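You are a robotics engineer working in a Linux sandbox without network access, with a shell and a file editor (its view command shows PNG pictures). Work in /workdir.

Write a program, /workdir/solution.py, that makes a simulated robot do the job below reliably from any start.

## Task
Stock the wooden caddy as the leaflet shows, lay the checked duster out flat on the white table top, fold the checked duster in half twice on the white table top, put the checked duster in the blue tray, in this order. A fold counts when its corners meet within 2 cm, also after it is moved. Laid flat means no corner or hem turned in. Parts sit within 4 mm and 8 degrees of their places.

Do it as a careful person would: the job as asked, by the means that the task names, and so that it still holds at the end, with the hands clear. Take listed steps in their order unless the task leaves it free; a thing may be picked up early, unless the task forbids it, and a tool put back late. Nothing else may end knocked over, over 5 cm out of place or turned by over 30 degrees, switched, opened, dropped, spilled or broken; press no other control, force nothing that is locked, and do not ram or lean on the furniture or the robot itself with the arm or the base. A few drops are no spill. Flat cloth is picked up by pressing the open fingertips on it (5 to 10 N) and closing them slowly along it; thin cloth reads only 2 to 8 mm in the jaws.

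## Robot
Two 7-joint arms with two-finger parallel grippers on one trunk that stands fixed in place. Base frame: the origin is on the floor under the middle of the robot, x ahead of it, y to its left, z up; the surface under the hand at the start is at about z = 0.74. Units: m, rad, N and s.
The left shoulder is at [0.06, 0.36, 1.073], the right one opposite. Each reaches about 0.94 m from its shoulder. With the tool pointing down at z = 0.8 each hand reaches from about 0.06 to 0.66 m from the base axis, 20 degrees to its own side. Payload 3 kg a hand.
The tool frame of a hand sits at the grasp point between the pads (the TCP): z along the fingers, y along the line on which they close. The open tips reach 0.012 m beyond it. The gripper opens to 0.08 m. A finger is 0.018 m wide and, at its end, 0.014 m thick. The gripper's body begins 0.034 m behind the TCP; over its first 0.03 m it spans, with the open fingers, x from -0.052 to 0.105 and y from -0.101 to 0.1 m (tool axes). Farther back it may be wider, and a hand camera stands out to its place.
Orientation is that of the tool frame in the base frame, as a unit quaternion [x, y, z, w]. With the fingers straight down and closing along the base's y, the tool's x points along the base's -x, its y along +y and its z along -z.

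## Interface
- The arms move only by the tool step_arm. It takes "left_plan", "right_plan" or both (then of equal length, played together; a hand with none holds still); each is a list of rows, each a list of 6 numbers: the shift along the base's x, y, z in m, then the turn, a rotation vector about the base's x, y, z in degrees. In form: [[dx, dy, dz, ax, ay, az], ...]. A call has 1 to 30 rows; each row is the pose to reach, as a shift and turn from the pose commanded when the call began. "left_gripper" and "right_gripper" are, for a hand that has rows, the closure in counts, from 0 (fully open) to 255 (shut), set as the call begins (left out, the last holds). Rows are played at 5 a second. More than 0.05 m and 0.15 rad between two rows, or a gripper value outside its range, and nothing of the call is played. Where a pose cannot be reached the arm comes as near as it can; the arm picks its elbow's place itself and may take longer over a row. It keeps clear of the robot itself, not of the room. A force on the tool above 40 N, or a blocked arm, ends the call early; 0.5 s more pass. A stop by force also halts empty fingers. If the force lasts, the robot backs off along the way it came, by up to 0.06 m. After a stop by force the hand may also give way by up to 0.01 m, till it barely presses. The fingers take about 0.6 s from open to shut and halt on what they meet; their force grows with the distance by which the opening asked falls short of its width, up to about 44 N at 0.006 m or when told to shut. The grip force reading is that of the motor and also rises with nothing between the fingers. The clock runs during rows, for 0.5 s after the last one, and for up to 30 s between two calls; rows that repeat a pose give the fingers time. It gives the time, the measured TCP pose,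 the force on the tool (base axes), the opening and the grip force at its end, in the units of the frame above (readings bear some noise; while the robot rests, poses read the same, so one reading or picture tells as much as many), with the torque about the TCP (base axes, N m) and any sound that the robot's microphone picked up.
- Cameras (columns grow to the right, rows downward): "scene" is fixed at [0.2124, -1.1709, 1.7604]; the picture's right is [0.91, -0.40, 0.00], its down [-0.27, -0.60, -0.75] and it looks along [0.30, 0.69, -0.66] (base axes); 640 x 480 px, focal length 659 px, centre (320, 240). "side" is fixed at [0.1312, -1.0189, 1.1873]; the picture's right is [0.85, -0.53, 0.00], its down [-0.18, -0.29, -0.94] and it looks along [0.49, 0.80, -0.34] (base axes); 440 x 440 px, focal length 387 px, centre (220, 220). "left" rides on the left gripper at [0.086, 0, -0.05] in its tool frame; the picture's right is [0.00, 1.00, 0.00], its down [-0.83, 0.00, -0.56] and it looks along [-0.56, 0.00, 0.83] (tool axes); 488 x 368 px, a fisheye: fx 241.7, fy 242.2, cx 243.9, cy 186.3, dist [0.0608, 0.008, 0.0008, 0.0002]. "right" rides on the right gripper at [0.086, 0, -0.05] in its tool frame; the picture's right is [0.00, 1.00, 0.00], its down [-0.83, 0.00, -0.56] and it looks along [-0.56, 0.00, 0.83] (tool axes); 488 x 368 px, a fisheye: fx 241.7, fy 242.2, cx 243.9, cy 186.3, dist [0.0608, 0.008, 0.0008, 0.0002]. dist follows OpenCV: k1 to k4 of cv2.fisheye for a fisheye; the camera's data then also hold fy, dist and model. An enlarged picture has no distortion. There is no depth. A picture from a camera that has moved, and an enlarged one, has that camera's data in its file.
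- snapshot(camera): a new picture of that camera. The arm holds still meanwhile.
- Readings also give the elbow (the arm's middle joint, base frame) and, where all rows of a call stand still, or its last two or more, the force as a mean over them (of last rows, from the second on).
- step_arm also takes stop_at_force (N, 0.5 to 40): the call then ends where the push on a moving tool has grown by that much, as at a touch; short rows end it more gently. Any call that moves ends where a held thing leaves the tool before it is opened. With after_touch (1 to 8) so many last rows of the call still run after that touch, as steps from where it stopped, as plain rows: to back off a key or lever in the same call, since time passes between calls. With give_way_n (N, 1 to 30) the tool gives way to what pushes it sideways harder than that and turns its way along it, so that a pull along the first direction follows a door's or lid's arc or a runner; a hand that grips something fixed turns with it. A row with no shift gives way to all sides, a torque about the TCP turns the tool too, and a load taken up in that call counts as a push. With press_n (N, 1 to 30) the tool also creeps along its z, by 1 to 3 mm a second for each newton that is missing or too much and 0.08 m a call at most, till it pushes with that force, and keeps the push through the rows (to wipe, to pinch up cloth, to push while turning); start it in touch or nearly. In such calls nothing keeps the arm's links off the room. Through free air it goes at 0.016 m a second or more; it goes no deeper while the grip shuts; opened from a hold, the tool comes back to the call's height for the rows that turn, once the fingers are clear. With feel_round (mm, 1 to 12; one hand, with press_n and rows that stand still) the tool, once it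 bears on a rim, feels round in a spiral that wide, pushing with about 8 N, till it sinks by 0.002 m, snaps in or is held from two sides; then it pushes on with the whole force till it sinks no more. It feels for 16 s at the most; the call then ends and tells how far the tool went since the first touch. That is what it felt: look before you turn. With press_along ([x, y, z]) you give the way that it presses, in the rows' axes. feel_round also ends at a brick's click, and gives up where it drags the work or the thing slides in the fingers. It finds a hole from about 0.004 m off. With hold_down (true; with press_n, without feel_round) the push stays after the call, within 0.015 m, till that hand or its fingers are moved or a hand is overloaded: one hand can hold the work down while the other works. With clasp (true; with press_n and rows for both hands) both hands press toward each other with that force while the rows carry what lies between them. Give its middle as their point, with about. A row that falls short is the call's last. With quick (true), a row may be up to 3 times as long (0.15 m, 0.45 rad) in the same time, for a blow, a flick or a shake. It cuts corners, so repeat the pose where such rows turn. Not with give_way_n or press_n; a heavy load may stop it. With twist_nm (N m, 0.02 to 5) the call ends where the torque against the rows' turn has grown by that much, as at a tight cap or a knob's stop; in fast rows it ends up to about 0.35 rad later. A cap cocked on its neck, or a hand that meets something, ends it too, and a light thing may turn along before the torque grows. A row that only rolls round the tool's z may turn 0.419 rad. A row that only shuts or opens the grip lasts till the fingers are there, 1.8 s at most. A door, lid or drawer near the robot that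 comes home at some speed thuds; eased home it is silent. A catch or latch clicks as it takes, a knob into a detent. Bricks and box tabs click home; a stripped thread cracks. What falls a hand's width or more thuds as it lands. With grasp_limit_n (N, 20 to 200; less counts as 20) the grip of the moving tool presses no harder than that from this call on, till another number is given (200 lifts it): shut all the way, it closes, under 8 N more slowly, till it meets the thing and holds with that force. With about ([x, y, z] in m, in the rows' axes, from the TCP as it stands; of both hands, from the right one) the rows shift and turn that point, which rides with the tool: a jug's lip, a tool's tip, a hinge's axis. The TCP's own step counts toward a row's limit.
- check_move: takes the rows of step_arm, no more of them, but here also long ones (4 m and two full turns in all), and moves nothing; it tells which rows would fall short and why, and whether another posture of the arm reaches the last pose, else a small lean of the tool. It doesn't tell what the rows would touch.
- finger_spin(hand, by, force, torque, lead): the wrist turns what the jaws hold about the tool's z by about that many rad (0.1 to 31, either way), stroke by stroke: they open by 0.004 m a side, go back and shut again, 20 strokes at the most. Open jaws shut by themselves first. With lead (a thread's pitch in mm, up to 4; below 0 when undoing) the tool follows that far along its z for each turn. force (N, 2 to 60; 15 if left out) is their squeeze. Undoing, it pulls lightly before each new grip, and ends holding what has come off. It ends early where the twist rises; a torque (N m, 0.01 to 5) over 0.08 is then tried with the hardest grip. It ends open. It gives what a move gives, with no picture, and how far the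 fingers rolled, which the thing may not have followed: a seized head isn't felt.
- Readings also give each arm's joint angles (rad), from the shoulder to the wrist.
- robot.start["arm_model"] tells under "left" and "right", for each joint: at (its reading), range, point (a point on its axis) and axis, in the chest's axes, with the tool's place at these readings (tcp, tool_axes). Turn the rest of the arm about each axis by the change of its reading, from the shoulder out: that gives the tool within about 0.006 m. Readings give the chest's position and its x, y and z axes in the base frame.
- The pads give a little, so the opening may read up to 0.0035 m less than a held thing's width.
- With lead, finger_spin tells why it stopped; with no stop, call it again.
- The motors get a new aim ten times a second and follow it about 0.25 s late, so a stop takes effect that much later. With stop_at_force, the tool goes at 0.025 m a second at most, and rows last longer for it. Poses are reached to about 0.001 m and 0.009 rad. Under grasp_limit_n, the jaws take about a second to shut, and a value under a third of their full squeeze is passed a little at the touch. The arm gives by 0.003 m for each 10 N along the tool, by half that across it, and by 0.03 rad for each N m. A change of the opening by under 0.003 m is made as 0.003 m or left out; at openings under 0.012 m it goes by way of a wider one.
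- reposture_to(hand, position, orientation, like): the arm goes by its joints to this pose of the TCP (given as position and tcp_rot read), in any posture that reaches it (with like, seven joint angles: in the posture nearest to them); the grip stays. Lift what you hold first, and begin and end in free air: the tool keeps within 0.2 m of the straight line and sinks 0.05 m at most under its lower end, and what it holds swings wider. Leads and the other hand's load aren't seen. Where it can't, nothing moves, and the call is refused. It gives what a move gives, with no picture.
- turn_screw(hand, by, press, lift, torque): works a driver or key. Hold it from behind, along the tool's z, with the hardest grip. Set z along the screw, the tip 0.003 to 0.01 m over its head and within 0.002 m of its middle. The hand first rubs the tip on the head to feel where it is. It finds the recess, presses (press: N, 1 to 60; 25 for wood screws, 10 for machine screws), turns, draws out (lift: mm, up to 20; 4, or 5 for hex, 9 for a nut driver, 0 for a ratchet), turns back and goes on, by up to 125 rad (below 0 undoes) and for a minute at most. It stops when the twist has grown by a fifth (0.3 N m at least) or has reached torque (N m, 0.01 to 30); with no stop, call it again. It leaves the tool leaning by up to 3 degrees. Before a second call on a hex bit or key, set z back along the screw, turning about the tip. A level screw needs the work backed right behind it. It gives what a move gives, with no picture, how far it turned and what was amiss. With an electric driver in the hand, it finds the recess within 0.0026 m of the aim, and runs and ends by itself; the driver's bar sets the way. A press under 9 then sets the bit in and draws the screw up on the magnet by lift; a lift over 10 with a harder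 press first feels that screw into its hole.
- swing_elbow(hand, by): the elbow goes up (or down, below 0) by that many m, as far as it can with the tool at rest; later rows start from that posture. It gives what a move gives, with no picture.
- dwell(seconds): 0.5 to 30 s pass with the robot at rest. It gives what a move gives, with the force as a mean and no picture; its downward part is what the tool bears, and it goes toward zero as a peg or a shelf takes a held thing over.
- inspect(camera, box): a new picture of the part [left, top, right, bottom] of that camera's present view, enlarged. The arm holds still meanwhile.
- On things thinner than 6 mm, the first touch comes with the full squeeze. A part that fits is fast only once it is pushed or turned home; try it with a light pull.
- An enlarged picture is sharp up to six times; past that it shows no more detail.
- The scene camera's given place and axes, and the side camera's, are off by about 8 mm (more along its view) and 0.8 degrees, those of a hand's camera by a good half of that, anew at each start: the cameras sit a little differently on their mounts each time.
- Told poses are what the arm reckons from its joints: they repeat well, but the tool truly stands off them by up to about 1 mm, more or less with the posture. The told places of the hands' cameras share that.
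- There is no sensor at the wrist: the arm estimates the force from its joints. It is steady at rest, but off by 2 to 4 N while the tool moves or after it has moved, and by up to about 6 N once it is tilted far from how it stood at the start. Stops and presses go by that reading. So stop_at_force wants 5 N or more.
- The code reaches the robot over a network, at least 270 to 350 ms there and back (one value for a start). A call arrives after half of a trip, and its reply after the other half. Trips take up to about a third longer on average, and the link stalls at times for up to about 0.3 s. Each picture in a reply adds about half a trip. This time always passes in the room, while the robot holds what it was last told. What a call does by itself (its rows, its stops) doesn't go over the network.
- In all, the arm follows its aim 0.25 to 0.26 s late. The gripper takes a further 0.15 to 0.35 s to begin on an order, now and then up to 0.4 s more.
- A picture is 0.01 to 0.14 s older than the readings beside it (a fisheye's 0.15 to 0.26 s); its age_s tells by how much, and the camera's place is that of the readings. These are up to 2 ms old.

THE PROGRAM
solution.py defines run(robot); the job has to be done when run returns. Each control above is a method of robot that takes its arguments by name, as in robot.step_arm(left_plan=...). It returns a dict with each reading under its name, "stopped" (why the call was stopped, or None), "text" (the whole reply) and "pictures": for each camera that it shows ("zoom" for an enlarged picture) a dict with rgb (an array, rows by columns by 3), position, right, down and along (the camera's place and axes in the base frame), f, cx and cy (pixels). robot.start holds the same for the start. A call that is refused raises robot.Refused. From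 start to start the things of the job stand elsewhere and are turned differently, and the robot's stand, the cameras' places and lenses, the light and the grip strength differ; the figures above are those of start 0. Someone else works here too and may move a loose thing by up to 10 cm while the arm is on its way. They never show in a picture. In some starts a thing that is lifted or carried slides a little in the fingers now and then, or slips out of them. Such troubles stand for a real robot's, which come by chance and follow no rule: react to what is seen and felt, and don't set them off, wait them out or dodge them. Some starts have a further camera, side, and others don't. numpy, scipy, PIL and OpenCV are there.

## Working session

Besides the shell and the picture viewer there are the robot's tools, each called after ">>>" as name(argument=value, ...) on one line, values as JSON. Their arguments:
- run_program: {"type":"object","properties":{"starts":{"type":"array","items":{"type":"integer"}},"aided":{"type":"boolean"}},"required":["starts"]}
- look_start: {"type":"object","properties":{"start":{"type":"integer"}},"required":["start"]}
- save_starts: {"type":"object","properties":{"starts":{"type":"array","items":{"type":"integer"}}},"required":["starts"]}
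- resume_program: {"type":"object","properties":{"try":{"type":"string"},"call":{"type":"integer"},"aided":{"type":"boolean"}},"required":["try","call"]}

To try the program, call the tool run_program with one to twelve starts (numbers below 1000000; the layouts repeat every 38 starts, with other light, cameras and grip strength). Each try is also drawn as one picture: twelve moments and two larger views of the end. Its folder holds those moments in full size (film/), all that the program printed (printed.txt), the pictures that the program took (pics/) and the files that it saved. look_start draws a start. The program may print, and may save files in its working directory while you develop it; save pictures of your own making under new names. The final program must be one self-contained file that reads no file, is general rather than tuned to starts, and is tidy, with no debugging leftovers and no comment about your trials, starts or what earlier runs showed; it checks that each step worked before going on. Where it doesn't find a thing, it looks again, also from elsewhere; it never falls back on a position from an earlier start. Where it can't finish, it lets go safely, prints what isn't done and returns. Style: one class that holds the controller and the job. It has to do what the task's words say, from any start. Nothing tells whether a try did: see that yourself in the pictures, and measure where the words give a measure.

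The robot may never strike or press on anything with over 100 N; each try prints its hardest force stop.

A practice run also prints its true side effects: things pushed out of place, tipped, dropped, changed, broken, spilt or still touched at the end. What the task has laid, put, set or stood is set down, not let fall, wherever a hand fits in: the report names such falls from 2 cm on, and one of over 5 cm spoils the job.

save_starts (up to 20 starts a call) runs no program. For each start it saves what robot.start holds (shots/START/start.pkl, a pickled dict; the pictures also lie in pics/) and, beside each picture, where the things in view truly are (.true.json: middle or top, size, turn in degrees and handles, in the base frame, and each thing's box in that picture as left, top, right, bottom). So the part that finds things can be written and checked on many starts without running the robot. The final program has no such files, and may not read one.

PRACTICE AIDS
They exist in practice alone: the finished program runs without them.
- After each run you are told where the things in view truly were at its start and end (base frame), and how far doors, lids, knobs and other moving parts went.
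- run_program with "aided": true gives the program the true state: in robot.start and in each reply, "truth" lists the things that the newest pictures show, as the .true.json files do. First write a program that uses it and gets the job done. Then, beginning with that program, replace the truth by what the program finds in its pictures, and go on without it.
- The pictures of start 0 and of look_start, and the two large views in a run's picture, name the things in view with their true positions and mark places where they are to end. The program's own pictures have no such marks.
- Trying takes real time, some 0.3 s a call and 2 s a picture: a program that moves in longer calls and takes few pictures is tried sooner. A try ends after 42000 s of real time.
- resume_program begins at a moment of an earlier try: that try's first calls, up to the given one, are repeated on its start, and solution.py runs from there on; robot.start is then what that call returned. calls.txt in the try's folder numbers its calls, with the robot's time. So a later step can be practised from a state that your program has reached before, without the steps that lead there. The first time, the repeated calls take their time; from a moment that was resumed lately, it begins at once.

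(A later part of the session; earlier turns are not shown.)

```bash
cd /workdir && sed -n 1,110p src/c_control.py; cat src/d_see.py
```

```text
class Job:
    """The controller of the two arms, and the job that it does.

    A step that cannot go on raises RuntimeError; its caller tries again or gives up.
    """

    def __init__(self, robot):
        self.robot = robot
        self.readings = dict(robot.start)
        self.arms = {hand: self.arm_model(hand) for hand in HANDS}
        self.aim = {hand: self.pose(hand) for hand in HANDS}
        self.mount = {hand: np.eye(4) for hand in HANDS}
        self.rest, self.gains, self.saved = {}, {}, {}
        self.table = self.tray = self.leaflet = self.caddy = self.duster = self.duster_view = None
        self.loose, self.seated, self.heap, self.blocked = [], [], [], []
        self.folded, self.knocks = False, 0
        self.dice = np.random.default_rng(0)
        self.spans, self.caddy_shift = {}, np.zeros(2)
        self.load = {hand: np.empty((0, 4)) for hand in HANDS}

    # ------------------------------------------------------------ readings and moves

    def pose(self, hand):
        """The measured pose of a hand."""
        return rigid(Rotation.from_quat(self.readings[hand + "_tcp_rot"]).as_matrix(),
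                     self.readings[hand + "_position"])

    def joints(self, hand):
        """The measured joint angles of an arm."""
        return np.array(self.readings[hand + "_joint angles"], float)

    def opening(self, hand):
        """The measured gap between a hand's pads."""
        return float(self.readings[hand + "_gripper_width"])

    def order(self, control, **arguments):
        """Call one of the robot's controls and keep its readings."""
        try:
            reply = getattr(self.robot, control)(**arguments)
        except self.robot.Refused as refusal:
            raise RuntimeError(f"{control} was refused: {refusal}") from refusal
        self.readings.update(reply)
        return reply

    def move(self, paths, step=0.04, settle=0, opening=None, exact=True, **options):
        """Take hands along straight lines through their waypoints, in step.

        Returns whether a touch ended the move. Without options that ask for
        touch, a stop raises RuntimeError, and so does a missed goal of an exact move.
        """
        rows = subdivide({hand: np.array([[self.aim[hand], *path, *path[-1:] * settle]])
                          for hand, path in paths.items()}, step, 0.14)
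        for first in range(1, next(iter(rows.values())).shape[1], 30):
            arguments = dict(options)
            for hand in paths:
                poses, start = rows[hand][0, first:first + 30], self.aim[hand]
                arguments[hand + "_plan"] = np.hstack([poses[:, :3, 3] - start[:3, 3],
                                                       np.degrees(turn_between(start, poses))]).tolist()
                if opening is not None:
                    arguments[hand + "_gripper"] = int(round(255 * (1 - opening / FULL_OPEN)))
            reply = self.order("step_arm", **arguments)
            short = "out of reach" in reply["text"]
            for hand in paths:
                strayed = reply["stopped"] or short or "press_n" in options
                self.aim[hand] = self.pose(hand) if strayed else rows[hand][0, first:first + 30][-1]
            if (short and exact) or (reply["stopped"] and not {"stop_at_force", "press_n"} & set(options)):
                raise RuntimeError(reply["stopped"] or "a pose was out of reach")
            if reply["stopped"]:
                return True
        return False

    def set_jaws(self, hands, opening, **options):
        """Open or shut the jaws of hands that stay where they are. Returns whether a touch cut that short."""
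        return self.move({hand: [self.aim[hand]] for hand in hands}, opening=opening, **options)

    def route(self, hand, postures, goal):
        """The room on, and the stations of, an arm's best way to the joint angles goal from the arms' postures."""
        start, other = postures[hand], postures[OTHER[hand]]
        if np.abs(goal - start).max() < 0.02:
            return 1.0, []
        ends = np.array([start, goal])
        routes = [[]]
        for rise in (0.07, 0.16):
            raised = np.array([shifted(pose, rise) for pose in self.flange(hand, ends)])
            above = self.solve(hand, ends, raised, 8)[0]
            routes += [[above[0]], [above[1]], [above[0], above[1]]]
        if hand in self.rest:
            routes += [[self.rest[hand]], [above[0], self.rest[hand], above[1]]]
        rooms = [self.route_room(hand, [start, *route, goal], other) for route in routes]
        chosen = next(route for route, room in zip(routes, rooms) if room >= min(0.025, max(rooms) - 0.002))
        return max(rooms) - min(0.002, self.route_room(hand, [start, start], other) - 0.002), [*chosen, goal]

    def stations(self, orders):
        """The way through free air by the first roomy one of orders, all lists of (hand, joint angles), or None."""
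        best, most = None, 0.0
        for order in orders:
            postures, stations, least = {hand: self.joints(hand) for hand in HANDS}, [], 1.0
            for hand, goal in order:
                room, route = self.route(hand, postures, goal)
                postures[hand], least = goal, min(least, room)
                stations += [(hand, posture) for posture in route]
            if least >= most:
                best, most = stations, least + 0.003
            if most > 0.02:
                break
        return best

    def travel(self, *orders):
        """Take the arms through free air by one of orders. Where there is no way, they draw back and try other elbows."""
        def swung(hand, goal):
    # ------------------------------------------------------------ seeing

    def view_of(self, picture, camera):
        """A white-balanced picture with its camera's data, the robot's own parts blanked out as NaN."""
        image = picture["rgb"].astype(np.float32)
        if camera not in self.gains:
            pixels = image[::4, ::4].reshape(-1, 3)
            pale = pixels[pixels.min(1) > 0.72 * pixels.max(1)]
            self.gains[camera] = 170 / np.median(pale[pale[:, 0] >= np.percentile(pale[:, 0], 35)], 0)
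        told = rigid(np.transpose([picture[axis] for axis in ("right", "down", "along")]), picture["position"])
        view = {"camera": camera, "told": told, "frame": told, "tool": self.pose(camera) if camera in HANDS else None,
                "focal": np.array([picture["f"], picture.get("fy", picture["f"])]),
                "centre": np.array([picture["cx"], picture["cy"]]) - 0.5, "dist": picture.get("dist"),
                "image": image * self.gains[camera]}
        view["whole"] = view["image"].copy()
        self.remount(view)
        rows, columns = image.shape[:2]
        lines = sight_lines(view, np.stack(np.meshgrid(np.arange(1.5, columns, 4), np.arange(1.5, rows, 4)), -1))
        hidden = np.zeros(lines.shape[:2], bool)
        for hand in HANDS:
            centres, radii = self.body(hand, self.joints(hand)[None], self.opening(hand))
            offsets, radii = centres[0] - view["frame"][:3, 3], 1.15 * radii + 0.003
            apart = length(offsets) > np.maximum(1.2 * radii, 0.06)
            widths = np.sqrt(1 - (radii[apart] / length(offsets[apart])) ** 2)
            hidden |= (lines @ unit(offsets[apart]).T > widths).any(-1)
        hidden = cv2.resize(hidden.astype(np.uint8), (columns, rows), interpolation=cv2.INTER_NEAREST)
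        blank = ndimage.binary_dilation(ndimage.binary_erosion(image.max(-1) == 0, iterations=2), iterations=6)
        view["image"][(hidden > 0) | blank] = np.nan
        return view

    def remount(self, view):
        """Set a hand camera's view to where that camera is known to sit."""
        if view["tool"] is not None:
            view["frame"] = view["tool"] @ self.mount[view["camera"]] @ np.linalg.inv(view["tool"]) @ view["told"]

    def look(self, camera):
        """A new view from a camera."""
        return self.view_of(self.order("snapshot", camera=camera)["pictures"][camera], camera)

    def enlarge(self, view, point, reach):
        """A new, enlarged view of what lies within reach of a point in a hand camera's last view."""
        half = reach * view["focal"][0] / length(point - view["frame"][:3, 3])
        box = np.clip(project(view, point) + [[-half], [half]], 0, view["image"].shape[1::-1])
        reply = self.order("inspect", camera=view["camera"], box=np.round(box).astype(int).ravel().tolist())
        return self.view_of(reply["pictures"]["zoom"], view["camera"])

    def viewpoints(self, hand, target, height, yaw=None, slant=0.3):
        """Choices of poses whose camera, height above a point, sees it from about slant off the vertical."""
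        outward = bearing(target[:2] - self.arms[hand]["points"][0, :2])
        wanted = self.table[2] if yaw is None else yaw
        choices = []
        for turn, extra, tilt in grid([0, -0.4, 0.4, -0.8, 0.8], [0, 0.15, 0.3, 0.45], [0, 0.25, 0.5]):
            ahead = heading(wanted + turn)
            eye = at_height(target[:2] - height * np.tan(slant + extra) * ahead, TABLE_Z + height)
            pose = camera_pose(eye, wanted + turn, tilt * heading(outward) + (slant + extra - 0.45) * ahead)
            choices.append((abs(turn) + 3 * extra + 3 * tilt + 30 * max(0.25 - pose[0, 3], 0), [pose]))
        return choices

    def look_at(self, target, height, hands=HANDS, margin=0.025, **how):
        """A view of a point of the table from the hand camera that gets there best, or None. One that glares comes second."""
        plans = [self.plan({hand: self.viewpoints(hand, target, height, **how)}, margin=margin) for hand in hands]
        costs = [plan[hand]["cost"] + length(target[:2] - self.arms[hand]["points"][0, :2]) if plan else np.inf
                 for hand, plan in zip(hands, plans)]
        for k in np.argsort(np.add(costs, [9 * (np.max(self.gains.get(hand, 1.0)) < GLARE_GAIN) for hand in hands]))[:np.isfinite(costs).sum()]:
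            with suppress(RuntimeError):
                self.take_up(plans[k])
                return self.look(hands[k])
        return None

    @staticmethod
    def track_features(views, centre):
        """The pixels (views x features, NaN if lost) of small features of the things about a centre."""
        step, level = 0.001, TABLE_Z + 0.025
        raster = level_grid(centre, 0.26, step, level)
        pictures, valid = [], []
        for view in views:
            grey = np.log(sample(view, raster)[..., 1] + 15)
            seen = np.isfinite(grey)
            grey = np.where(seen, grey, np.nanmean(grey))
            detail = cv2.GaussianBlur(grey, (0, 0), 1.0) - cv2.GaussianBlur(grey, (0, 0), 8.0)
            pictures.append(np.clip(128 + 110 * detail, 0, 255).astype(np.uint8))
            valid.append(ndimage.minimum_filter(seen, 25, mode="constant").astype(np.uint8))
        first = cv2.goodFeaturesToTrack(pictures[0], 250, 0.02, 8, mask=valid[0], blockSize=9)
        if first is None:
            raise RuntimeError("the camera shows nothing to take its bearings by")
        tracks = [first[:, 0]]
        for picture, seen in zip(pictures[1:], valid[1:]):
            there, found, _ = cv2.calcOpticalFlowPyrLK(pictures[0], picture, first, None, winSize=(15, 15), maxLevel=3)
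            back, _, _ = cv2.calcOpticalFlowPyrLK(picture, pictures[0], there, None, winSize=(15, 15), maxLevel=3)
            good = (found[:, 0] > 0) & (length(back - first)[:, 0] < 0.3)
            good &= ndimage.map_coordinates(seen, there[:, 0, ::-1].T, order=0) > 0
            tracks.append(np.where(good[:, None], there[:, 0], np.nan))
        tracks = np.array(tracks)
        tracks = tracks[:, np.isfinite(tracks[..., 0]).sum(0) >= 3]
        return np.array([project(view, at_height(raster[0, 0, :2] + step * track, level))
                         for view, track in zip(views, tracks)])

    def fit_mount(self, hand, views, pixels):
        """Shift and turn a hand's camera till its sight lines to each feature meet. Gives their median miss."""
        seen = np.isfinite(pixels[..., 0])

        def misses(change):
            turn = Rotation.from_rotvec(change[3:]).as_matrix()
            self.mount[hand] = rigid(turn, change[:3] + CAMERA_SEAT - turn @ CAMERA_SEAT)
            for view in views:
                self.remount(view)
            lines = np.array([sight_lines(view, np.nan_to_num(row)) for view, row in zip(views, pixels)])
            eyes = np.array([view["frame"][:3, 3] for view in views])[:, None, :, None]
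            across = (np.eye(3) - lines[..., None] * lines[..., None, :]) * seen[..., None, None]
            points = np.linalg.solve(across.sum(0) + 1e-9 * np.eye(3), (across @ eyes).sum(0))
            return (across @ unit((points - eyes)[..., 0])[..., None])[..., 0][seen]

        best = least_squares(lambda change: np.r_[misses(change).ravel(), 0.2 * change], np.zeros(6),
                             loss="cauchy", f_scale=0.001, x_scale=0.005, diff_step=None, max_nfev=30)
        return np.median(length(misses(best.x)))

    def calibrate(self, hand, centre):
        """Learn how a hand's camera sits on its mount, by turning it over the things about a centre."""
        ahead = unit(centre - self.arms[hand]["points"][0, :2])
        views = []
        for k, (turn, pitch, roll) in enumerate(((0.0, -0.15, 0.0), (0.0, -0.6, 0.0), (-0.6, -0.2, 0.45),
                                                 (-1.5, 0.0, 0.15), (0.0, 0.3, 0.0), (0.6, -0.2, -0.45),
                                                 (1.5, 0.0, -0.15))):
            choices = []
            for share, back in grid([1.0, 0.8, 0.6, 0.4], [0.07, 0.1, 0.14]):
                eye = at_height(centre - back * ahead + 0.03 * min(k, 1) * heading(2.4 * k), TABLE_Z + 0.29)
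                choices.append((10 * back - 3 * share, [camera_pose(eye, bearing(ahead) + share * turn,
                                                                    share * (pitch * ahead + roll * leftward(ahead)))]))
            plan = self.plan({hand: choices}, margin=0.045)
            if plan is not None:
                self.take_up(plan)
                views.append(self.look(hand))
        self.saved[hand] = (views, centre)
        if len(views) < 4 or self.fit_mount(hand, views, self.track_features(views, centre)) > 0.004:
            self.mount[hand] = np.eye(4)
            return False
        return True

    @staticmethod
    def fit_outline(views, feature, corners, places, step, finest=0.005):
        """The place at which a flat shape stands out best from its surroundings in a feature.

        The search begins at places, about step apart. Gives the place and each side's contrast.
        """
        images = [feature(view["image"]) for view in views]
        sides = np.roll(corners, -1, 0) - corners
        edge = corners[:, None] + np.linspace(0.05, 0.95, 12)[:, None] * sides[:, None]
        inward = unit(np.roll(sides, -1, 0))[:, None]

        def contrast(places, blur):
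            inner, outer = (to_base(places[:, None, None], edge + way * blur * inward) for way in (1, -1))
            steps = np.array([sample(view, inner, image) - sample(view, outer, image)
                              for view, image in zip(views, images)])
            return np.nansum(np.clip(steps / 0.4, -1, 1), (0, 3)) / (np.isfinite(steps).sum((0, 3)) + 4)

        return best_place(contrast, places, step, finest, length(corners[:, :2]).max())

    def find_table(self, views, finest):
        """Find the table as the largest light area. Tells whether its edges bear that out."""
        step = 0.01
        raster = level_grid((0.7, 0.0), 1.5, step, TABLE_Z)
        light = [np.clip(4 * (lightness(sample(view, raster)) - 4.4), -2, 1) for view in views]
        votes = np.nan_to_num(np.fmin.reduce(light), nan=0.1).astype(np.float32)
        middle, size = (len(raster) - 1) / 2, tuple(np.round(2 * TABLE_HALF / step).astype(int).tolist())
        guesses = []
        for yaw in np.arange(-0.9, 0.9, 0.03):
            turned = cv2.warpAffine(votes, cv2.getRotationMatrix2D((middle, middle), np.degrees(yaw), 1), votes.shape)
            _, score, _, spot = cv2.minMaxLoc(cv2.blur(turned, size), np.uint8(length(raster - raster.mean((0, 1))) < 0.7))
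            guesses.append((score, *to_base((0.7, 0.0, yaw), step * (np.array(spot) - middle)), yaw))
        places = max(guesses)[1:] + grid(*[np.linspace(-0.06, 0.06, 7)] * 3)
        top = at_height(rectangle(TABLE_HALF), TABLE_Z)
        self.table, contrast = self.fit_outline(views, lightness, top, places, 0.03, finest)
        self.contrast = contrast
        return max(contrast[0], contrast[2]) > 0.15 and contrast[1] + contrast[3] > 0.5

    @staticmethod
    def leaflet_card():
        """The corners of the leaflet's leaning card, in the frame of its foot."""
        return at_height(rectangle((LEAFLET_SETBACK / 2, LEAFLET_HALF_WIDTH)) + [LEAFLET_SETBACK / 2, 0],
                         TABLE_Z + LEAFLET_HEIGHT * np.array([1, 0, 0, 1]))

    def find_leaflet(self, views):
        """Find the leaflet; if it is not made out, all the back of the table is avoided."""
        places = self.on_table(np.arange(0.04, 0.18, 0.015), np.arange(-0.5, 0.5, 0.015), np.arange(-0.3, 0.31, 0.075))
        place, contrast = self.fit_outline(views, lightness, self.leaflet_card(), places, 0.012)
        self.contrast = contrast
        self.leaflet = place if contrast.sum() > 0.5 else None

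    def find_tray(self, views):
        """Find the tray by its rim. Tells whether it was seen."""
        rim = at_height(rectangle(TRAY_HALF), TABLE_Z + TRAY_HEIGHT)
        places = self.on_table(np.arange(-0.27, 0.28, 0.03), np.arange(-0.6, 0.61, 0.03), np.arange(-1.5, 1.6, 0.2))
        place, contrast = self.fit_outline(views, blueness, rim, places, 0.03)
        self.contrast = contrast
        if contrast.sum() > 1:
            self.tray = place
        return contrast.sum() > 1

    def on_table(self, depths, widths, yaws):
        """A raster of places given in the table's frame, in the base frame."""
        return to_base(self.table, grid(depths, widths, yaws)) + [0, 0, self.table[2]]

    def busiest_spot(self, hand, views):
        """The spot in easy reach of a hand about which the views show the most coloured detail."""
        raster = level_grid(self.table, 0.75, 0.005, TABLE_Z + 0.02)
        local = to_local(self.table, raster)
        inside = (np.abs(local) < TABLE_HALF - 0.03).all(-1) & (local[..., 0] < 0.05)
        detail = []
        for view in views:
            picture = sample(view, raster)
            warmth = np.maximum(picture[..., 0] - picture[..., 2], 0)
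            detail.append(np.nan_to_num(np.hypot(*np.gradient(warmth)), nan=-1.0))
        busy = ndimage.gaussian_filter(np.clip(np.max(detail, 0), 0, 30) * inside, 14)
        distance = length(raster[..., :2] - self.arms[hand]["points"][0, :2])
        ease = np.exp(-((distance - 0.52) / 0.2) ** 2) * (local[..., 1] < TABLE_HALF[1] - 0.3) * (local[..., 0] < -0.1)
        return raster[np.unravel_index(np.argmax(busy * ease), busy.shape)][:2]

    def survey(self, offset=0.0):
        """Views from above of the whole front of the table; an offset gives other viewpoints."""
        views = [self.look_at(to_base(self.table, [-0.12 + offset, along - abs(offset)]), 0.36, margin=0.04)
                 for along in (-0.38, -0.05, 0.22, 0.48)]
        return [view for view in views if view is not None]

    def take_stock(self, views):
        """Find the tray, the caddy and the loose parts in views of the whole table."""
        self.find_tray(views)
        self.find_caddy(views, self.on_table(np.arange(-0.28, 0.2, 0.02), np.arange(-0.6, 0.6, 0.02),
                                             np.arange(0, 2 * np.pi, 0.2)))
        if self.tray is None or self.caddy is None:
            raise RuntimeError("the tray or the caddy was not found")
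        self.fit_caddy(min(views, key=lambda view: length(view["frame"][:2, 3] - self.caddy[:2])))
        self.find_heap(views)
        self.find_parts(views)

    def get_bearings(self):
        """Find the furniture, calibrate the hand cameras and find the things of the job."""
        views = [self.view_of(picture, camera) for camera, picture in self.robot.start["pictures"].items()]
        if not self.find_table(views, 0.02):
            raise RuntimeError("the table was not found")
        for hand in HANDS:
            self.park(hand)
        self.gains.clear()
        for hand in HANDS:
            self.calibrate(hand, self.busiest_spot(hand, [view for view in views if view["camera"] in HANDS]))
        for offset in (0.0, 0.05, -0.05):
            overview = self.saved["survey"] = self.survey(offset)
            self.find_table(overview, 0.004)
            self.find_leaflet(overview + [self.look("scene")])
            with suppress(RuntimeError):
                self.take_stock(overview)
                return
        raise RuntimeError("the tray or the caddy was not found")
```

```bash
cd /workdir && cat src/e_parts.py
```

```text
    # ------------------------------------------------------------ seeing the caddy and its parts

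    def caddy_obstacles(self, without=None):
        """The caddy, the parts and the crumpled duster, which yields about the part left out, as obstacles.

        Till the caddy is found, the whole table counts as that high.
        """
        if self.caddy is None:
            return [block(self.table, TABLE_HALF, POST_Z)]
        heap = np.array(self.heap)
        for cloth in heap if without is not None else ():
            cloth[5] -= max(without.shape.radius + 0.012 - side_gap(cloth, middle_of(without)), 0)
        return [block(self.caddy, BOARD_HALF, BOARD_Z),
                block([*to_base(self.caddy, POST_XY), 0.0], (0, 0), POST_Z, POST_RADIUS),
                *(block([*to_base(self.caddy, part.spot)[:2], 0.0], (0, 0), PEG_Z, PEG_RADIUS)
                  for part in STOCK if part.shape is SPOOL),
                *(block_of(part) for part in self.loose + self.in_caddy() if part is not without), *heap]

    def in_caddy(self):
        """The parts that are seated, with their spots in the base frame."""
        return [part._replace(spot=to_base(self.caddy, part.spot)) for part in self.seated]

    def find_caddy(self, views, places):
        """Find the caddy by its pattern of colours, searching from places. Tells whether it was seen."""
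        marks = {"amber": [at_height(grid([-0.06, 0.0, 0.06], [-0.118, -0.06, 0.005, 0.063, 0.118]), BOARD_Z)]}
        for part in STOCK[:-3]:
            z = part.spot[2] + part.shape.height if part in self.seated else (part.spot[2] + BOARD_Z) / 2
            marks.setdefault(part.colour, []).append(circle([*part.spot[:2], z], 0.016 if part.shape.bore else 0.006, 6))
        layers = [(view, tint(view["image"], colour), np.vstack(points))
                  for colour, points in marks.items() for view in views if colour != "white"]

        def likeness(places, _):
            found = np.hstack([sample(view, to_base(places[:, None], points), image) for view, image, points in layers])
            return np.nansum(found, 1, keepdims=True) / np.maximum(np.isfinite(found).sum(1, keepdims=True), 35)

        place, marks = best_place(likeness, places, 0.016, 0.003, BOARD_HALF[1])
        self.contrast = marks
        if marks[0] > 0.5:
            self.caddy = place
        return marks[0] > 0.5

    def fit_caddy(self, view):
        """The caddy's exact pose in a view, or None if it is not seen about where it stood."""
        outline = along_sides(at_height(rectangle(BOARD_HALF), BOARD_Z))
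        strokes = [np.stack([outline[:-4], outline[4:]], 1), rim([*POST_XY, POST_Z], POST_RADIUS - 0.0025, 20)]
        for part in STOCK[:-3]:
            if part in self.seated:
                strokes.append(rim(np.add(part.spot, [0, 0, part.shape.height]), part.shape.radius))
            elif part.shape is SPOOL:
                strokes.append(rim(part.spot, DISC_RADIUS))
            else:
                strokes += [rim([*part.spot[:2], BOARD_Z], HOLE_RADIUS), rim([DOT_X, part.spot[1], BOARD_Z], DOT_RADIUS)]
        start = upright([*self.caddy[:2], 0.0], self.caddy[2])
        pose, share = fit_edges(view, np.vstack(strokes), start, (0.005, 0.005, 0, 0, 0, 0.05))
        self.share = share
        if share < 0.35:
            return None
        self.caddy = np.array([*pose[:2, 3], bearing(pose[:2, 0])])
        return pose

    def find_heap(self, views):
        """Find the crumpled duster, as the largest patch of reddish checks, and keep it as an obstacle."""
        spots = level_grid(self.table, 0.78, 0.004, TABLE_Z + 0.02)
        votes = []
        for view in views:
            vote = sample(view, spots, reddish(view["image"]) * ~self.on_leaflet(view))
            votes.append(np.where(unit(view["frame"][:3, 3] - spots)[..., 2] > 0.65, vote - 0.4, np.nan))
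        checks = (np.nansum(votes, 0) > 0) & within(self.table, TABLE_HALF, spots) & ~within(self.caddy, BOARD_HALF, spots)
        patches, count = ndimage.label(ndimage.binary_closing(checks, iterations=2))
        if count:
            patch = np.float32(spots[patches == 1 + np.bincount(patches.ravel())[1:].argmax(), :2])
            self.duster, way = line_through(patch)
            self.heap = [block([*middle, np.radians(turn)], np.array(sides) / 2 - 0.01, HEAP_Z, 0.016)
                         for middle, sides, turn in map(cv2.minAreaRect, np.array_split(patch[np.argsort(patch @ way)], 4))]

    def accounted_for(self, view, colour):
        """The pixels of a view where things already known may show a colour."""
        hulls = [hull_of(part) for part in self.loose + self.in_caddy() if colour in (part.colour, "white")]
        for part in STOCK:
            if part.colour == colour and part.shape is not ROLL:
                radius = DISC_RADIUS if part.shape is SPOOL else HOLE_RADIUS
                hulls.append(circle(to_base(self.caddy, [*part.spot[:2], BOARD_Z]), radius + 0.002))
            if part[:2] == (colour, POT):
                hulls.append(circle(to_base(self.caddy, [DOT_X, part.spot[1], BOARD_Z]), DOT_RADIUS + 0.002))
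        if colour == "amber":
            hulls += [hull_of_block(wood) for wood in self.caddy_obstacles()[:6]]
        if colour == "blue":
            hulls.append(hull_of_block(block(self.tray, TRAY_HALF, TABLE_Z + TRAY_HEIGHT), 0.005))
        if colour in ("red", "white"):
            hulls += map(hull_of_block, self.heap)
        beyond_table = colour in ("blue", "white") and ~within(self.table, TABLE_HALF - 0.006, ground(view))
        return covered(view, hulls) | beyond_table

    def on_leaflet(self, view):
        """The pixels of a view that the leaflet takes up."""
        return covered(view, [] if self.leaflet is None else [to_base(self.leaflet, along_sides(self.leaflet_card()))])

    def part_marks(self, view, raster, colour, shape):
        """How well a view bears out that a part's top lies at each point of a 2 mm raster; NaN if it cannot tell."""
        share = tint(view["image"], colour) * (colour == "white" or ~self.accounted_for(view, colour))
        layers = np.dstack([share, view["image"].max(-1), self.on_leaflet(view)])
        share, value, on_card = np.moveaxis(np.nan_to_num(sample(view, raster, layers), nan=-1.0), -1, 0)
        usable = (value >= 0) & (unit(view["frame"][:3, 3] - raster)[..., 2] > 0.55)
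        if self.leaflet is not None:
            usable &= (on_card <= 0) | (to_local(self.leaflet, raster)[..., 0] < 0.01)
        radius, bore = shape.radius / 0.002, shape.bore / 0.002
        face = (bore + 1 if bore else -1, radius - 1)
        light = np.maximum(ring_mean(value, *face), 1)
        if colour == "white":
            beyond = np.clip((ring_mean(value, radius + 1, radius + 3) / light - 0.8) / 0.3, 0, 1)
        else:
            beyond = ring_mean(share, radius + 1, radius + 3)
        if shape is SPOOL:
            middle = np.clip(1.5 * ring_mean(value, -1, bore - 1) / light - 0.6, 0, 1)
        else:
            middle = ring_mean(share, -1, bore - 1) if bore else np.abs(ring_mean(value, -1, 2) / light - 1)
        usable = ring_mean(np.float32(usable), -1, radius + 2) > 0.98
        usable &= within(self.table, TABLE_HALF - 0.005, raster) & ~within(self.caddy, BOARD_HALF, raster)
        return np.where(usable, ring_mean(share, *face) - 0.6 * beyond - 1.2 * middle, np.nan)

    def find_parts(self, views):
        """Bring the list of standing parts up to date, as far as views show the table."""
        eyes = np.array([view["frame"][:3, 3] for view in views])
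        reach = 1.4 * (eyes[:, 2:] - TABLE_Z) + 0.02
        low = np.clip((to_local(self.table, eyes) - reach).min(0), -TABLE_HALF - 0.05, TABLE_HALF - 0.1)
        high = np.clip((to_local(self.table, eyes) + reach).max(0), low + 0.1, TABLE_HALF + 0.03)
        spots = to_base(self.table, np.stack(np.meshgrid(*map(np.arange, low, high, (0.002, 0.002))), -1))
        for colour, shape in dict.fromkeys(part[:2] for part in STOCK):
            before = [part for part in self.loose if part[:2] == (colour, shape) and stands(part)]
            self.loose = [part for part in self.loose if part[:2] != (colour, shape) or not stands(part)]
            wanted = self.missing(colour, shape)
            if wanted <= 0:
                continue
            raster = at_height(spots, TABLE_Z + shape.height)
            marks = np.array([self.part_marks(view, raster, colour, shape) for view in views])
            weights = length(eyes[:, None, None] - raster) ** -6 * np.isfinite(marks)
            marks, seen = np.nansum(marks * weights, 0) / (weights.sum(0) + 1e-9), spots[weights.any(0)]
            found = []
            while len(found) < wanted and marks.max() > 0.6:
                peak = np.unravel_index(marks.argmax(), marks.shape)
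                pose, _ = self.fit_part(views[weights[(..., *peak)].argmax()], shape,
                                        upright(at_height(spots[peak], TABLE_Z)), (0.003, 0.003, 0, 0, 0, 0))
                self.marks = getattr(self, "marks", []) + [round(float(marks.max()), 2)]
                found.append(Part(colour, shape, pose[:3, 3]))
                marks[length(spots - spots[peak]) < 1.8 * shape.radius] = 0
            found += [part for part in before if (length(seen - part.spot[:2]) < 0.008).sum() < 45
                      and all(length(part.spot - new.spot) > 0.03 for new in found)]
            self.loose += found[:wanted]

    def missing(self, colour, shape):
        """How many parts of a sort are neither seated nor known to be anywhere else."""
        wanted, known = ([part[:2] for part in parts].count((colour, shape)) for parts in (STOCK, self.seated + self.loose))
        return wanted - known

    @staticmethod
    def fit_part(view, shape, pose, freedom, reaches=(4, 2.5, 2)):
        """The exact pose of a part whose foot is about at pose, and how well its edges bear that out."""
        eye = transform(np.linalg.inv(pose), view["frame"][:3, 3])
        foot = rim([0, 0, shape.rims[0][1]], shape.rims[0][0], 90)
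        strokes = [foot[unit(foot[:, 0, :2]) @ eye[:2] > shape.radius + 0.3 * length(eye[:2])],
                   rim([0, 0, shape.height], shape.radius, 60)]
        strokes += [rim([0, 0, shape.height], shape.bore, 20)] if shape.bore else []
        return fit_edges(view, np.vstack(strokes), pose, freedom, reaches)

    def stray_signs(self, view, colour):
        """From 0 to 1 for each pixel: whether it shows a thing of a colour that is not accounted for.

        A white spool is told from the table by its ridges.
        """
        image, known = view["image"], self.accounted_for(view, colour)
        signs = np.nan_to_num(tint(image, colour))
        if colour == "amber":
            known &= covered(view, map(hull_of, self.loose + self.in_caddy())) | (image[..., 2] > 0.38 * image[..., 0])
        if colour == "white":
            grey = np.log(view["whole"].mean(-1) + 20)
            detail = np.abs(cv2.GaussianBlur(grey, (0, 0), 0.6) - cv2.GaussianBlur(grey, (0, 0), 1.5))
            neutral = np.ptp(image, axis=-1) < 0.16 * image.max(-1) + 6
            edges = np.uint8((detail > 0.02) & ndimage.minimum_filter(neutral & ~known, 7))
            backdrop = covered(view, [to_base(place, along_sides(at_height(rectangle(half - 0.004), z)))
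                                      for place, half, z in ((self.caddy, BOARD_HALF, BOARD_Z),
                                                             (self.tray, TRAY_HALF - 0.008, TABLE_Z))])
            signs = np.float32((cv2.morphologyEx(edges, cv2.MORPH_CLOSE, disc(6)) > 0) | (backdrop & neutral))
        return signs * ~(known | ndimage.maximum_filter(self.on_leaflet(view), round(0.035 * view["focal"][0])))

    def stray_spots(self, views, colour):
        """The likeliest spots of a thing of a colour that is not accounted for, the best first."""
        spots = level_grid(self.table, 0.78, 0.004, TABLE_Z + 0.028)
        signs = []
        for view in views:
            layers = np.dstack([self.stray_signs(view, colour), view["image"][..., 0]])
            sign, seen = np.moveaxis(sample(view, spots, layers), -1, 0)
            signs.append(np.where(np.isfinite(seen) & (unit(view["frame"][:3, 3] - spots)[..., 2] > 0.6), sign, np.nan))
        marks = ring_mean(np.nansum(signs, 0) / np.maximum(np.isfinite(signs).sum(0), 1), -1, 5)
        marks *= within(self.table, TABLE_HALF, spots)
        found = []
        while len(found) < 2 and marks.max() > 0.25:
            found.append(spots[np.unravel_index(marks.argmax(), marks.shape)])
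            print("  stray spot", found[-1], marks.max())
            marks[length(spots - found[-1]) < 0.05] = 0
        return found

    def silhouette(self, view, colour, spot):
        """An enlarged view at a quarter of its size: 1 on the stray part about a spot, -1 off it, else about 0."""
        signs = ndimage.binary_opening(self.stray_signs(view, colour) > 0.5, iterations=10)
        blobs, count = ndimage.label(ndimage.maximum_filter(signs, 80))
        inside = np.zeros(signs.shape, np.uint8)
        if count:
            signs &= blobs == np.bincount(blobs[signs]).argmax()
            cv2.fillConvexPoly(inside, cv2.convexHull(cv2.findNonZero(np.uint8(signs))), 1)
        in_front = [hull_of_block(thing) for thing in self.caddy_obstacles()[1:]
                    if length(thing[:2] - view["frame"][:2, 3]) < length(spot[:2] - view["frame"][:2, 3])]
        unsure = covered(view, in_front) | self.on_leaflet(view) | np.isnan(view["image"][..., 0])
        layer = np.where(inside, 1.0, np.where(unsure | self.accounted_for(view, colour), -0.05, -1.0))
        return cv2.resize(layer, None, fx=0.25, fy=0.25, interpolation=cv2.INTER_AREA)

    def fit_stray(self, views, step, spot, least):
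        """The part, in any attitude, that best fits what enlarged views show about a spot; None if by less than least."""
        if step.colour == "white":
            match, layers = ridge_match, [edge_ways(view["image"]) for view in views]
        else:
            match, layers = outline_match, [self.silhouette(view, step.colour, spot) for view in views]

        def parts(guesses):
            axis = unit(guesses[..., 3:])
            return Part(step.colour, step.shape, guesses[..., :3] - axis * step.shape.height / 2, axis)

        chance = np.random.default_rng(0)
        axes = [(0, 0, 1), (0, 0, -1), *circle([0, 0, 0], 1, 12), *circle([0, 0, 1], 1, 6), *circle([0, 0, -1], 1, 6)]
        guesses = np.hstack([np.tile(spot, (len(axes), 1)), 0.03 * unit(axes)])
        for spread in np.geomspace(0.008, 0.0003, 30):
            trials = guesses[:, None] + spread * chance.normal(size=(len(guesses), 20, 6)) * (np.arange(20) > 0)[:, None]
            marks = match(views, layers, parts(np.concatenate(trials))).reshape(len(guesses), -1)
            order = np.argsort(-marks.max(1))[:max(len(guesses) - 1, 4)]
            guesses = trials[order, marks.argmax(1)[order]]
        part = parts(guesses[0])
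        print("  stray", middle_of(part), part.axis, marks.max(1)[order])
        if marks.max() < least or hull_of(part, 0.0)[:, 2].min() < TABLE_Z - 0.008:
            return None
        return flipped(part) if step.shape.bore and part.axis[2] < 0 else part

    def examine(self, step, spot, least):
        """Look closely from several sides at a stray part about a spot. Gives it as it lies, or None."""
        outward, views = bearing(spot[:2]), []
        for turn, slant in ((0.0, 0.15), (-1.1, 0.7), (0.9, 0.7)):
            view = self.look_at(spot, 0.21, yaw=outward + turn, slant=slant)
            if view is not None:
                views.append(self.enlarge(view, spot, 0.06))
        self.note_stray(views, step, spot)
        part = self.fit_stray(views, step, spot, least) if len(views) > 1 else None
        if part is None or hull_of(part, 0.0)[:, 2].min() > TABLE_Z + 0.0035 or 0.15 < abs(part.axis[2]) < 0.98:
            return part
        axis = unit(part.axis * ([0, 0, 1] if abs(part.axis[2]) > 0.5 else [1, 1, 0]))
        middle = at_height(middle_of(part), TABLE_Z + (part.shape.height / 2 if axis[2] else part.shape.radius))
        return part._replace(spot=middle - axis * part.shape.height / 2, axis=axis)
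```

```bash
cd /workdir && cat src/f_stock.py src/k_run.py
```

```text
    # ------------------------------------------------------------ stocking the caddy

    def plan_handling(self, hand, held, parts, spins, without=None, gaps=(0.0,), squeeze=0.0):
        """Plan the way straight down from carrying height to where a part rests as one of parts.

        held is the part's pose in the tool frame, spins are the turns about its axis to choose from.
        Where the hand does not fit, the way may end short by one of gaps, or pass low things closer by squeeze.
        Ways that were blocked cost more.
        """
        choices = []
        for part in parts:
            lift = max(CARRY_Z - hull_of(part, 0.0)[:, 2].min(), 0.05)
            for spin, short in grid(spins, gaps):
                low = pose_of(part) @ upright((0, 0, 0), spin) @ np.linalg.inv(held)
                if low[2, 2] < -0.5:
                    blocked = sum((np.abs(low - pose) < [0.3, 0.3, 0.3, 0.03]).all() for pose in self.blocked)
                    choices.append((150 * short + 3 * abs(low[2, 1]) + 3 * blocked,
                                    [shifted(low, up) for up in (lift, short + 0.03, short)]))
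        obstacles = np.array([block(self.table, TABLE_HALF, TABLE_Z - 0.001), *self.obstacles(without)])
        obstacles[(TABLE_Z < obstacles[:, 6]) & (obstacles[:, 6] < CARRY_Z), 5:] -= squeeze
        return self.plan({hand: choices}, span_of(part.shape, held) + JAW_PLAY, 0.002, obstacles) if choices else None

    def plan_seating(self, hand, held, step):
        """Plan the way of a held part down into its seat."""
        gaps = (0.0, 0.006, 0.011, 0.015) if step.shape is ROLL else (0.0, 0.005)
        return self.plan_handling(hand, held, [step._replace(spot=to_base(self.caddy, step.spot))], SPINS, gaps=gaps)

    def plan_standing(self, hand, held, step):
        """Plan the way of a held part down to stand on a free spot."""
        return self.plan_handling(hand, held, [step._replace(spot=self.free_spot())], SPINS, gaps=(0.0, 0.017))

    def plan_laying(self, hand, held, step):
        """Plan the way of a held part down to lie on a free spot, end on to the table's edge."""
        middle = self.free_spot() + [0, 0, step.shape.radius]
        parts = [step._replace(spot=middle - axis * step.shape.height / 2, axis=axis)
                 for axis in circle([0, 0, 0], 1, 24) if axis[:2] @ heading(self.table[2]) < -0.9]
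        return self.plan_handling(hand, held, parts, (0.0, np.pi))

    def free_spot(self):
        """A spot of the table with room about it, in easy reach of both hands."""
        spots = self.on_table(np.arange(-0.26, 0.1, 0.02), np.arange(-0.5, 0.6, 0.02), [0.0])[:, :2]
        inland = 0.7 * (TABLE_HALF - np.abs(to_local(self.table, spots))).min(1)
        room = np.min([inland, *(side_gap(obstacle, spots) for obstacle in self.obstacles())], 0)
        strain = sum(np.maximum(np.abs(length(spots - self.arms[hand]["points"][0, :2]) - 0.55) - 0.1, 0) for hand in HANDS)
        return at_height(spots[np.argmax(np.minimum(room, 0.15) - 0.3 * strain)], TABLE_Z)

    def plan_pick(self, part, step, ends):
        """Plan to take a part so that it can be put down for a step by the first of the planners ends that can.

        Gives the plan, the part's pose in the tool frame and that planner, or None.
        """
        versions = [part, flipped(part)] if part.shape.bore and not stands(part) else [part]
        for squeeze, end in itertools.product((0.0, 0.003, 0.006), ends):
            best, least = None, np.inf
            for (cost, grip), hand in itertools.product(grips_of(part) + makeshift_grips(part.shape) * (end == self.plan_laying), HANDS):
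                cost, held = cost + length(part.spot[:2] - self.arms[hand]["points"][0, :2]), np.linalg.inv(grip)
                pick = cost < least and self.plan_handling(hand, held, versions, SPINS, without=part, squeeze=squeeze)
                put = pick and end(hand, held, step)
                if put and cost + pick[hand]["cost"] + put[hand]["cost"] < least:
                    best, least = (pick, held, end), cost + pick[hand]["cost"] + put[hand]["cost"]
            if best:
                return best
        return None

    def plan_turn(self, wanted, step):
        """Plan to seat a part, or to set it down for a better grip or, if it is hemmed in, to set a neighbour aside.

        Gives the part to be taken and its step with what plan_pick gives, or None.
        """
        for part in sorted(self.loose, key=lambda other: length(other.spot - wanted.spot)):
            own = step if part[:2] == step[:2] else Part(*part[:3])
            ends = [self.plan_seating] * (own is step and stands(part)) + [self.plan_standing] + [self.plan_laying] * (not stands(part))
            found = length(part.spot - wanted.spot) < 0.14 and self.plan_pick(part, own, ends)
            if found:
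                return part, own, *found
        return None

    def locate(self, step, mishap):
        """A loose part of the sort that a step needs. After a mishap it is sought about that spot first."""
        known = [part for part in self.loose if part[:2] == step[:2]]
        if known and mishap is None:
            return min(known, key=lambda part: (stands(part), length(part.spot - self.free_spot())))
        for offset in (None, 0.0, 0.06, -0.06) if mishap is not None else (0.0, 0.06, -0.06):
            if offset is None:
                views = [view for view in [self.look_at(mishap, 0.3, slant=0.2)] if view is not None]
                for view in views:
                    self.follow_caddy(view)
            else:
                views = self.survey(offset)
                self.take_stock(views)
                self.loose = [part for part in self.loose if part[:2] != step[:2]]
            for spot in self.stray_spots(views, step.colour) if views else ():
                part = self.examine(step, spot, 0.5 if offset else 0.65)
                if part is not None:
                    self.loose = [other for other in self.loose if length(middle_of(other) - middle_of(part)) > 0.03]
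                    self.loose.append(part)
                    self.find_parts(views)
                    return part
        raise RuntimeError("it was not found")

    def holds(self, hand, shape):
        """Whether the jaws stand as wide as a part."""
        return min(2 * shape.radius, self.spans[hand]) - 0.0095 < self.opening(hand) < self.spans[hand] + 0.0035

    def pick_part(self, part, plan, held, sure=False):
        """Take up a part as planned. Gives its pose in the tool frame, or None if it seems to have been moved."""
        (hand, way), = plan.items()
        self.take_up(plan)
        if not sure:
            self.find_parts([self.look(hand)])
        shifts = [now.spot - part.spot for now in self.loose if now[:2] == part[:2]]
        if not shifts or length(shifts).min() > 0.005:
            return None
        top, near, low = (shifted(pose, level=min(shifts, key=length)) for pose in way["path"])
        self.spans[hand] = span_of(part.shape, held)
        self.move({hand: [top, near]}, opening=self.spans[hand] + JAW_PLAY)
        self.loose = [other for other in self.loose if length(middle_of(other) - middle_of(part)) > 0.012]
        if self.move({hand: [low]}, step=0.005, stop_at_force=8) and self.aim[hand][2, 3] > low[2, 3] + 0.004:
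            self.blocked.append(low)
            raise RuntimeError("the fingers met something on the way down")
        self.set_jaws([hand], 0.0, grasp_limit_n=30)
        if not self.holds(hand, part.shape):
            self.release(hand)
            raise RuntimeError("the fingers did not close on it")
        held = np.linalg.inv(self.pose(hand)) @ low @ held
        held[1, 3] = -held[1, 2] * part.shape.height / 2
        shell = [circle([0, 0, up], part.shape.radius - 0.007, 8) for up in (0.007, part.shape.height - 0.007)]
        self.load[hand] = np.insert(transform(held, np.vstack(shell)), 3, 0.009, 1)
        self.move({hand: [near, top]}, step=0.025)
        return held

    def follow_caddy(self, view):
        """The caddy's exact pose in a view that shows it, also if it has been moved; else None."""
        pose = self.fit_caddy(view)
        if pose is None:
            nearby = self.caddy + grid(*[np.arange(-0.12, 0.13, 0.015)] * 2, np.arange(-0.75, 0.8, 0.15))
            pose = self.fit_caddy(view) if self.find_caddy([view], nearby) else None
        return pose

    def held_pose(self, view, shape, held):
        """The pose of a held part in the tool frame, as the camera of that hand sees it; it may have slid."""
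        whole, expected = dict(view, image=view["whole"]), view["tool"] @ held
        steady, share = self.fit_part(whole, shape, expected, (0.002, 0.002, 0, 0, 0, 0))
        slid, slid_share = self.fit_part(whole, shape, expected, (0.004, 0.002, 0.004, 0, 0.1, 0), (14, 10, 6, 4, 2))
        print("  held", (np.linalg.inv(expected) @ steady)[:2, 3] * 1000, round(share, 2), (np.linalg.inv(expected) @ slid)[:3, 3] * 1000, np.degrees(slid[:2, 2]), round(slid_share, 2))
        return np.linalg.inv(view["tool"]) @ (slid if slid_share > max(share + 0.25, 0.55) else steady)

    def insert(self, hand, held, seat, mouth, short):
        """Lower a held part through the mouth of its seat, feeling for it if need be. Tells whether it went in."""
        for _ in range(3):
            miss = at_height(seat, mouth + 0.004) - (self.pose(hand) @ held)[:3, 3]
            if length(miss[:2]) < 0.001 and abs(miss[2]) < 0.003:
                break
            self.move({hand: [shifted(self.aim[hand], up, miss) for up in (0.0, miss[2])]}, 0.025, settle=1)
        for again in (False, True):
            if again and (self.pose(hand) @ held)[2, 3] > mouth - 0.003:
                self.move({hand: [self.aim[hand]]}, settle=2, press_n=8, feel_round=4, press_along=[0, 0, -1])
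            sink = (self.pose(hand) @ held)[2, 3] - seat[2] - short
            self.move({hand: [shifted(self.aim[hand], -sink)]}, 0.005, stop_at_force=7 + 7 * again)
            print("  left", ((self.pose(hand) @ held)[:3, 3] - seat) * 1000, short)
            if (self.pose(hand) @ held)[2, 3] < seat[2] + short + 0.005:
                return True
        return False

    def carry(self, hand, shape, plan):
        """Carry a held part to the start of a plan."""
        if plan is None:
            raise RuntimeError("the hand cannot put it there")
        self.take_up(plan)
        if not self.holds(hand, shape):
            raise RuntimeError("it slipped from the fingers")

    def seat_part(self, hand, held, step):
        """Set a held part in its seat, let go, and see that it sits there."""
        for attempt in range(4):
            plan, planned = self.plan_seating(hand, held, step), to_base(self.caddy, step.spot)
            self.carry(hand, step.shape, plan)
            view, before = self.look(hand), held
            self.note_held(view, held, step)
            caddy, held = self.follow_caddy(view), self.held_pose(view, step.shape, held)
            if caddy is None and attempt % 2 == 0:
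                self.take_stock(self.survey())
                continue
            caddy = upright([*self.caddy[:2], 0.0], self.caddy[2]) if caddy is None else caddy
            if length(transform(caddy, step.spot) - planned) < 0.008 and length(turn_between(before, held)) < 0.07:
                top, _, low = plan[hand]["path"]
                short = max((low @ before)[2, 3] - step.spot[2], 0.0)
                if self.insert(hand, held, transform(caddy, step.spot), step.shape.mouth, short):
                    break
                self.move({hand: [shifted(self.aim[hand], top[2, 3] - self.aim[hand][2, 3])]}, 0.02)
        else:
            raise RuntimeError("it would not go into its seat")
        self.release(hand)
        if not self.sits(self.look(hand), step):
            raise RuntimeError("it does not sit in its place")

    def sits(self, view, step):
        """Whether a view shows the top of a step's part just where it belongs."""
        self.fit_caddy(view)
        shape, seat = step.shape, upright(to_base(self.caddy, step.spot))
        strokes = np.vstack([rim([0, 0, shape.height], radius) for radius in (shape.radius, shape.bore) if radius])
        pose, share = fit_edges(view, strokes, seat, (0.002, 0.002, 0, 0, 0, 0))
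        face = transform(pose, circle([0, 0, shape.height], shape.radius - 0.004))
        filled = np.nan_to_num(sample(view, face, tint(view["whole"], step.colour))).mean()
        print("  sits", (pose - seat)[:2, 3] * 1000, share, filled)
        return (share > 0.28 or shape is ROLL) and filled > 0.25 and length((pose - seat)[:2, 3]) < 0.0035

    def set_down(self, hand, held, step, planner):
        """Set a held part down on the table, where the planner finds room. One that lies may roll, so it has to be sought."""
        plan = planner(hand, held, step)
        self.carry(hand, step.shape, plan)
        _, near, low = plan[hand]["path"]
        self.move({hand: [near, shifted(low, 0.012)]}, 0.025)
        self.move({hand: [shifted(low, -0.002)]}, 0.004, stop_at_force=6)
        self.release(hand)
        if planner == self.plan_standing:
            self.loose.append(step._replace(spot=at_height((low @ held)[:2, 3], TABLE_Z)))

    def release(self, hand):
        """Let go of a part and rise clear of it."""
        self.set_jaws([hand], self.spans[hand] + JAW_PLAY)
        self.load[hand] = np.empty((0, 4))
        self.rise(hand)

    def rise(self, hand):
        """Take a hand straight up till it is over all the things on the table."""
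        if self.aim[hand][2, 3] < CARRY_Z + 0.03:
            self.move({hand: [shifted(self.aim[hand], CARRY_Z + 0.04 - self.aim[hand][2, 3])]}, 0.03)

    def shift_caddy(self, part):
        """Draw the caddy by its post away from a part that it hems in, but not so far that it is out of place."""
        shifts = circle([0, 0, 0], CADDY_LEEWAY, 24)[:, :2] - self.caddy_shift
        boards = to_base(self.caddy, along_sides(rectangle(BOARD_HALF))) + np.vstack([shifts, [0, 0]])[:, None]
        others = [thing for thing in self.obstacles() if not within(self.caddy, BOARD_HALF, thing[:2])]
        gaps = length(boards - middle_of(part)[:2]).min(1)
        gains = (gaps - gaps[-1]) * (gap(others, at_height(boards, TABLE_Z + 0.002)).min(1) > 0.002)
        if gaps[-1] > 0.13 or gains.max() < 0.01:
            raise RuntimeError("no hand can get at it")
        post, shift = to_base(self.caddy, POST_XY), shifts[gains.argmax()]
        plan = self.cheapest(self.plan_pinches({hand: np.array([[*post, yaw, POST_Z - 0.005], [*post + shift, yaw, POST_Z + 0.025]])}, 0.046, pressed=())
                             for hand in HANDS for yaw in np.arange(0, np.pi, 0.4))
        if self.take_hold(plan, 0.046):
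            self.nudge(dict.fromkeys(plan, shift), 0.005, stop_at_force=20)
            self.caddy, self.caddy_shift = self.caddy + [*shift, 0.0], self.caddy_shift + shift
        self.let_go(plan, 0.046)
        self.follow_caddy(self.look(*plan))

    def stock_part(self, step):
        """Bring a part into its seat: make room and regrip it where need be, and seek it again after a mishap."""
        mishap, doubted = None, np.zeros(3)
        for _ in range(16):
            part = self.locate(step, mishap)
            if part.axis[2] > 0.99 and length(part.spot - to_base(self.caddy, step.spot)) < 0.004:
                self.loose = [other for other in self.loose if other is not part]
                break
            turn, mishap = self.plan_turn(part, step), None
            if turn is None:
                print("Trouble hemmed")
                self.shift_caddy(part)
                continue
            part, sort, plan, held, end = turn
            (hand,) = plan
            print("  plan", hand, part.colour, end.__name__, np.degrees(np.arccos(-held[2, 2])), span_of(part.shape, held))
            try:
                held = self.pick_part(part, plan, held, sure=length(part.spot - doubted) < 0.005)
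                if held is None:
                    doubted = part.spot
                    self.loose = [other for other in self.loose if length(other.spot - part.spot) > 0.003]
                elif part.shape is POT and stands(part) and self.opening(hand) < 2 * POT.rims[0][0] + 0.0005:
                    self.turn_over(hand, part)
                elif end == self.plan_seating:
                    self.seat_part(hand, held, step)
                    break
                else:
                    self.set_down(hand, held, sort, end)
            except RuntimeError as trouble:
                print(f"Trouble with the {part.colour} {part.shape.name}: {trouble}")
                self.note_trouble(part)
                self.rise(hand)
                if len(self.load[hand]) and self.holds(hand, part.shape):
                    self.set_down(hand, held, sort, self.plan_standing if end == self.plan_seating else end)
                else:
                    self.load[hand] = np.empty((0, 4))
                    self.set_jaws([hand], FULL_OPEN)
            mishap = self.aim[hand][:3, 3] if self.missing(*step[:2]) > 0 else None
        else:
            raise RuntimeError("it kept going astray")
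        self.seated.append(step)

    def turn_over(self, hand, part):
        """Put back a pot whose slim end has shown that it stands on its lid, so that it can be turned."""
        self.move({hand: [shifted(self.aim[hand], TABLE_Z + POT.grip + 0.012 - self.aim[hand][2, 3])]}, 0.025)
        self.move({hand: [shifted(self.aim[hand], -0.014)]}, 0.004, stop_at_force=6)
        self.release(hand)
        self.loose.append(flipped(part))


    # ------------------------------------------------------------ the job

    def stock_caddy(self):
        """Seat all the parts, in the leaflet's order."""
        self.get_bearings()
        for step in STOCK:
            try:
                self.stock_part(step)
            except RuntimeError as trouble:
                raise RuntimeError(f"the {step.colour} {step.shape.name}: {trouble}") from trouble

    def put_duster_away(self):
        """Lay the duster flat, fold it twice and stow it, the tray being drawn aside. After a mishap all is done anew."""
        for slack in 0.001 * np.arange(6):
            self.drag_tray(self.on_table([-0.15], [-0.54], [0.0])[0])
            self.lay_flat()
            print("STAGE flat")
            try:
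                self.fold(DUSTER_HALF, THINNEST, (0.0, -0.002))
                self.fold(FOLDED_HALF, DOUBLE, (-0.005, 0.0))
                self.check_folds(slack)
                self.stow()
                if not within(self.tray, TRAY_HALF + 0.005, self.check_folds(slack + 0.001)).all():
                    raise RuntimeError("it does not lie in the tray")
                print("STAGE stowed", spread(TC(self)) if self.truth else 0)
                return
            except RuntimeError as trouble:
                print(f"Trouble with the duster: {trouble}")
                self.put_down()
        raise RuntimeError("it would not stay folded")

    def tidy_duster(self):
        """Put the duster away in the tray, and draw that back to where it stood."""
        self.duster, self.heap = self.duster if self.heap else self.work_spot(), []
        self.see_tray()
        home = self.home = self.tray
        try:
            self.put_duster_away()
        finally:
            self.drag_tray(home)
        print("STAGE home", spread(TC(self)) if self.truth else 0)
```

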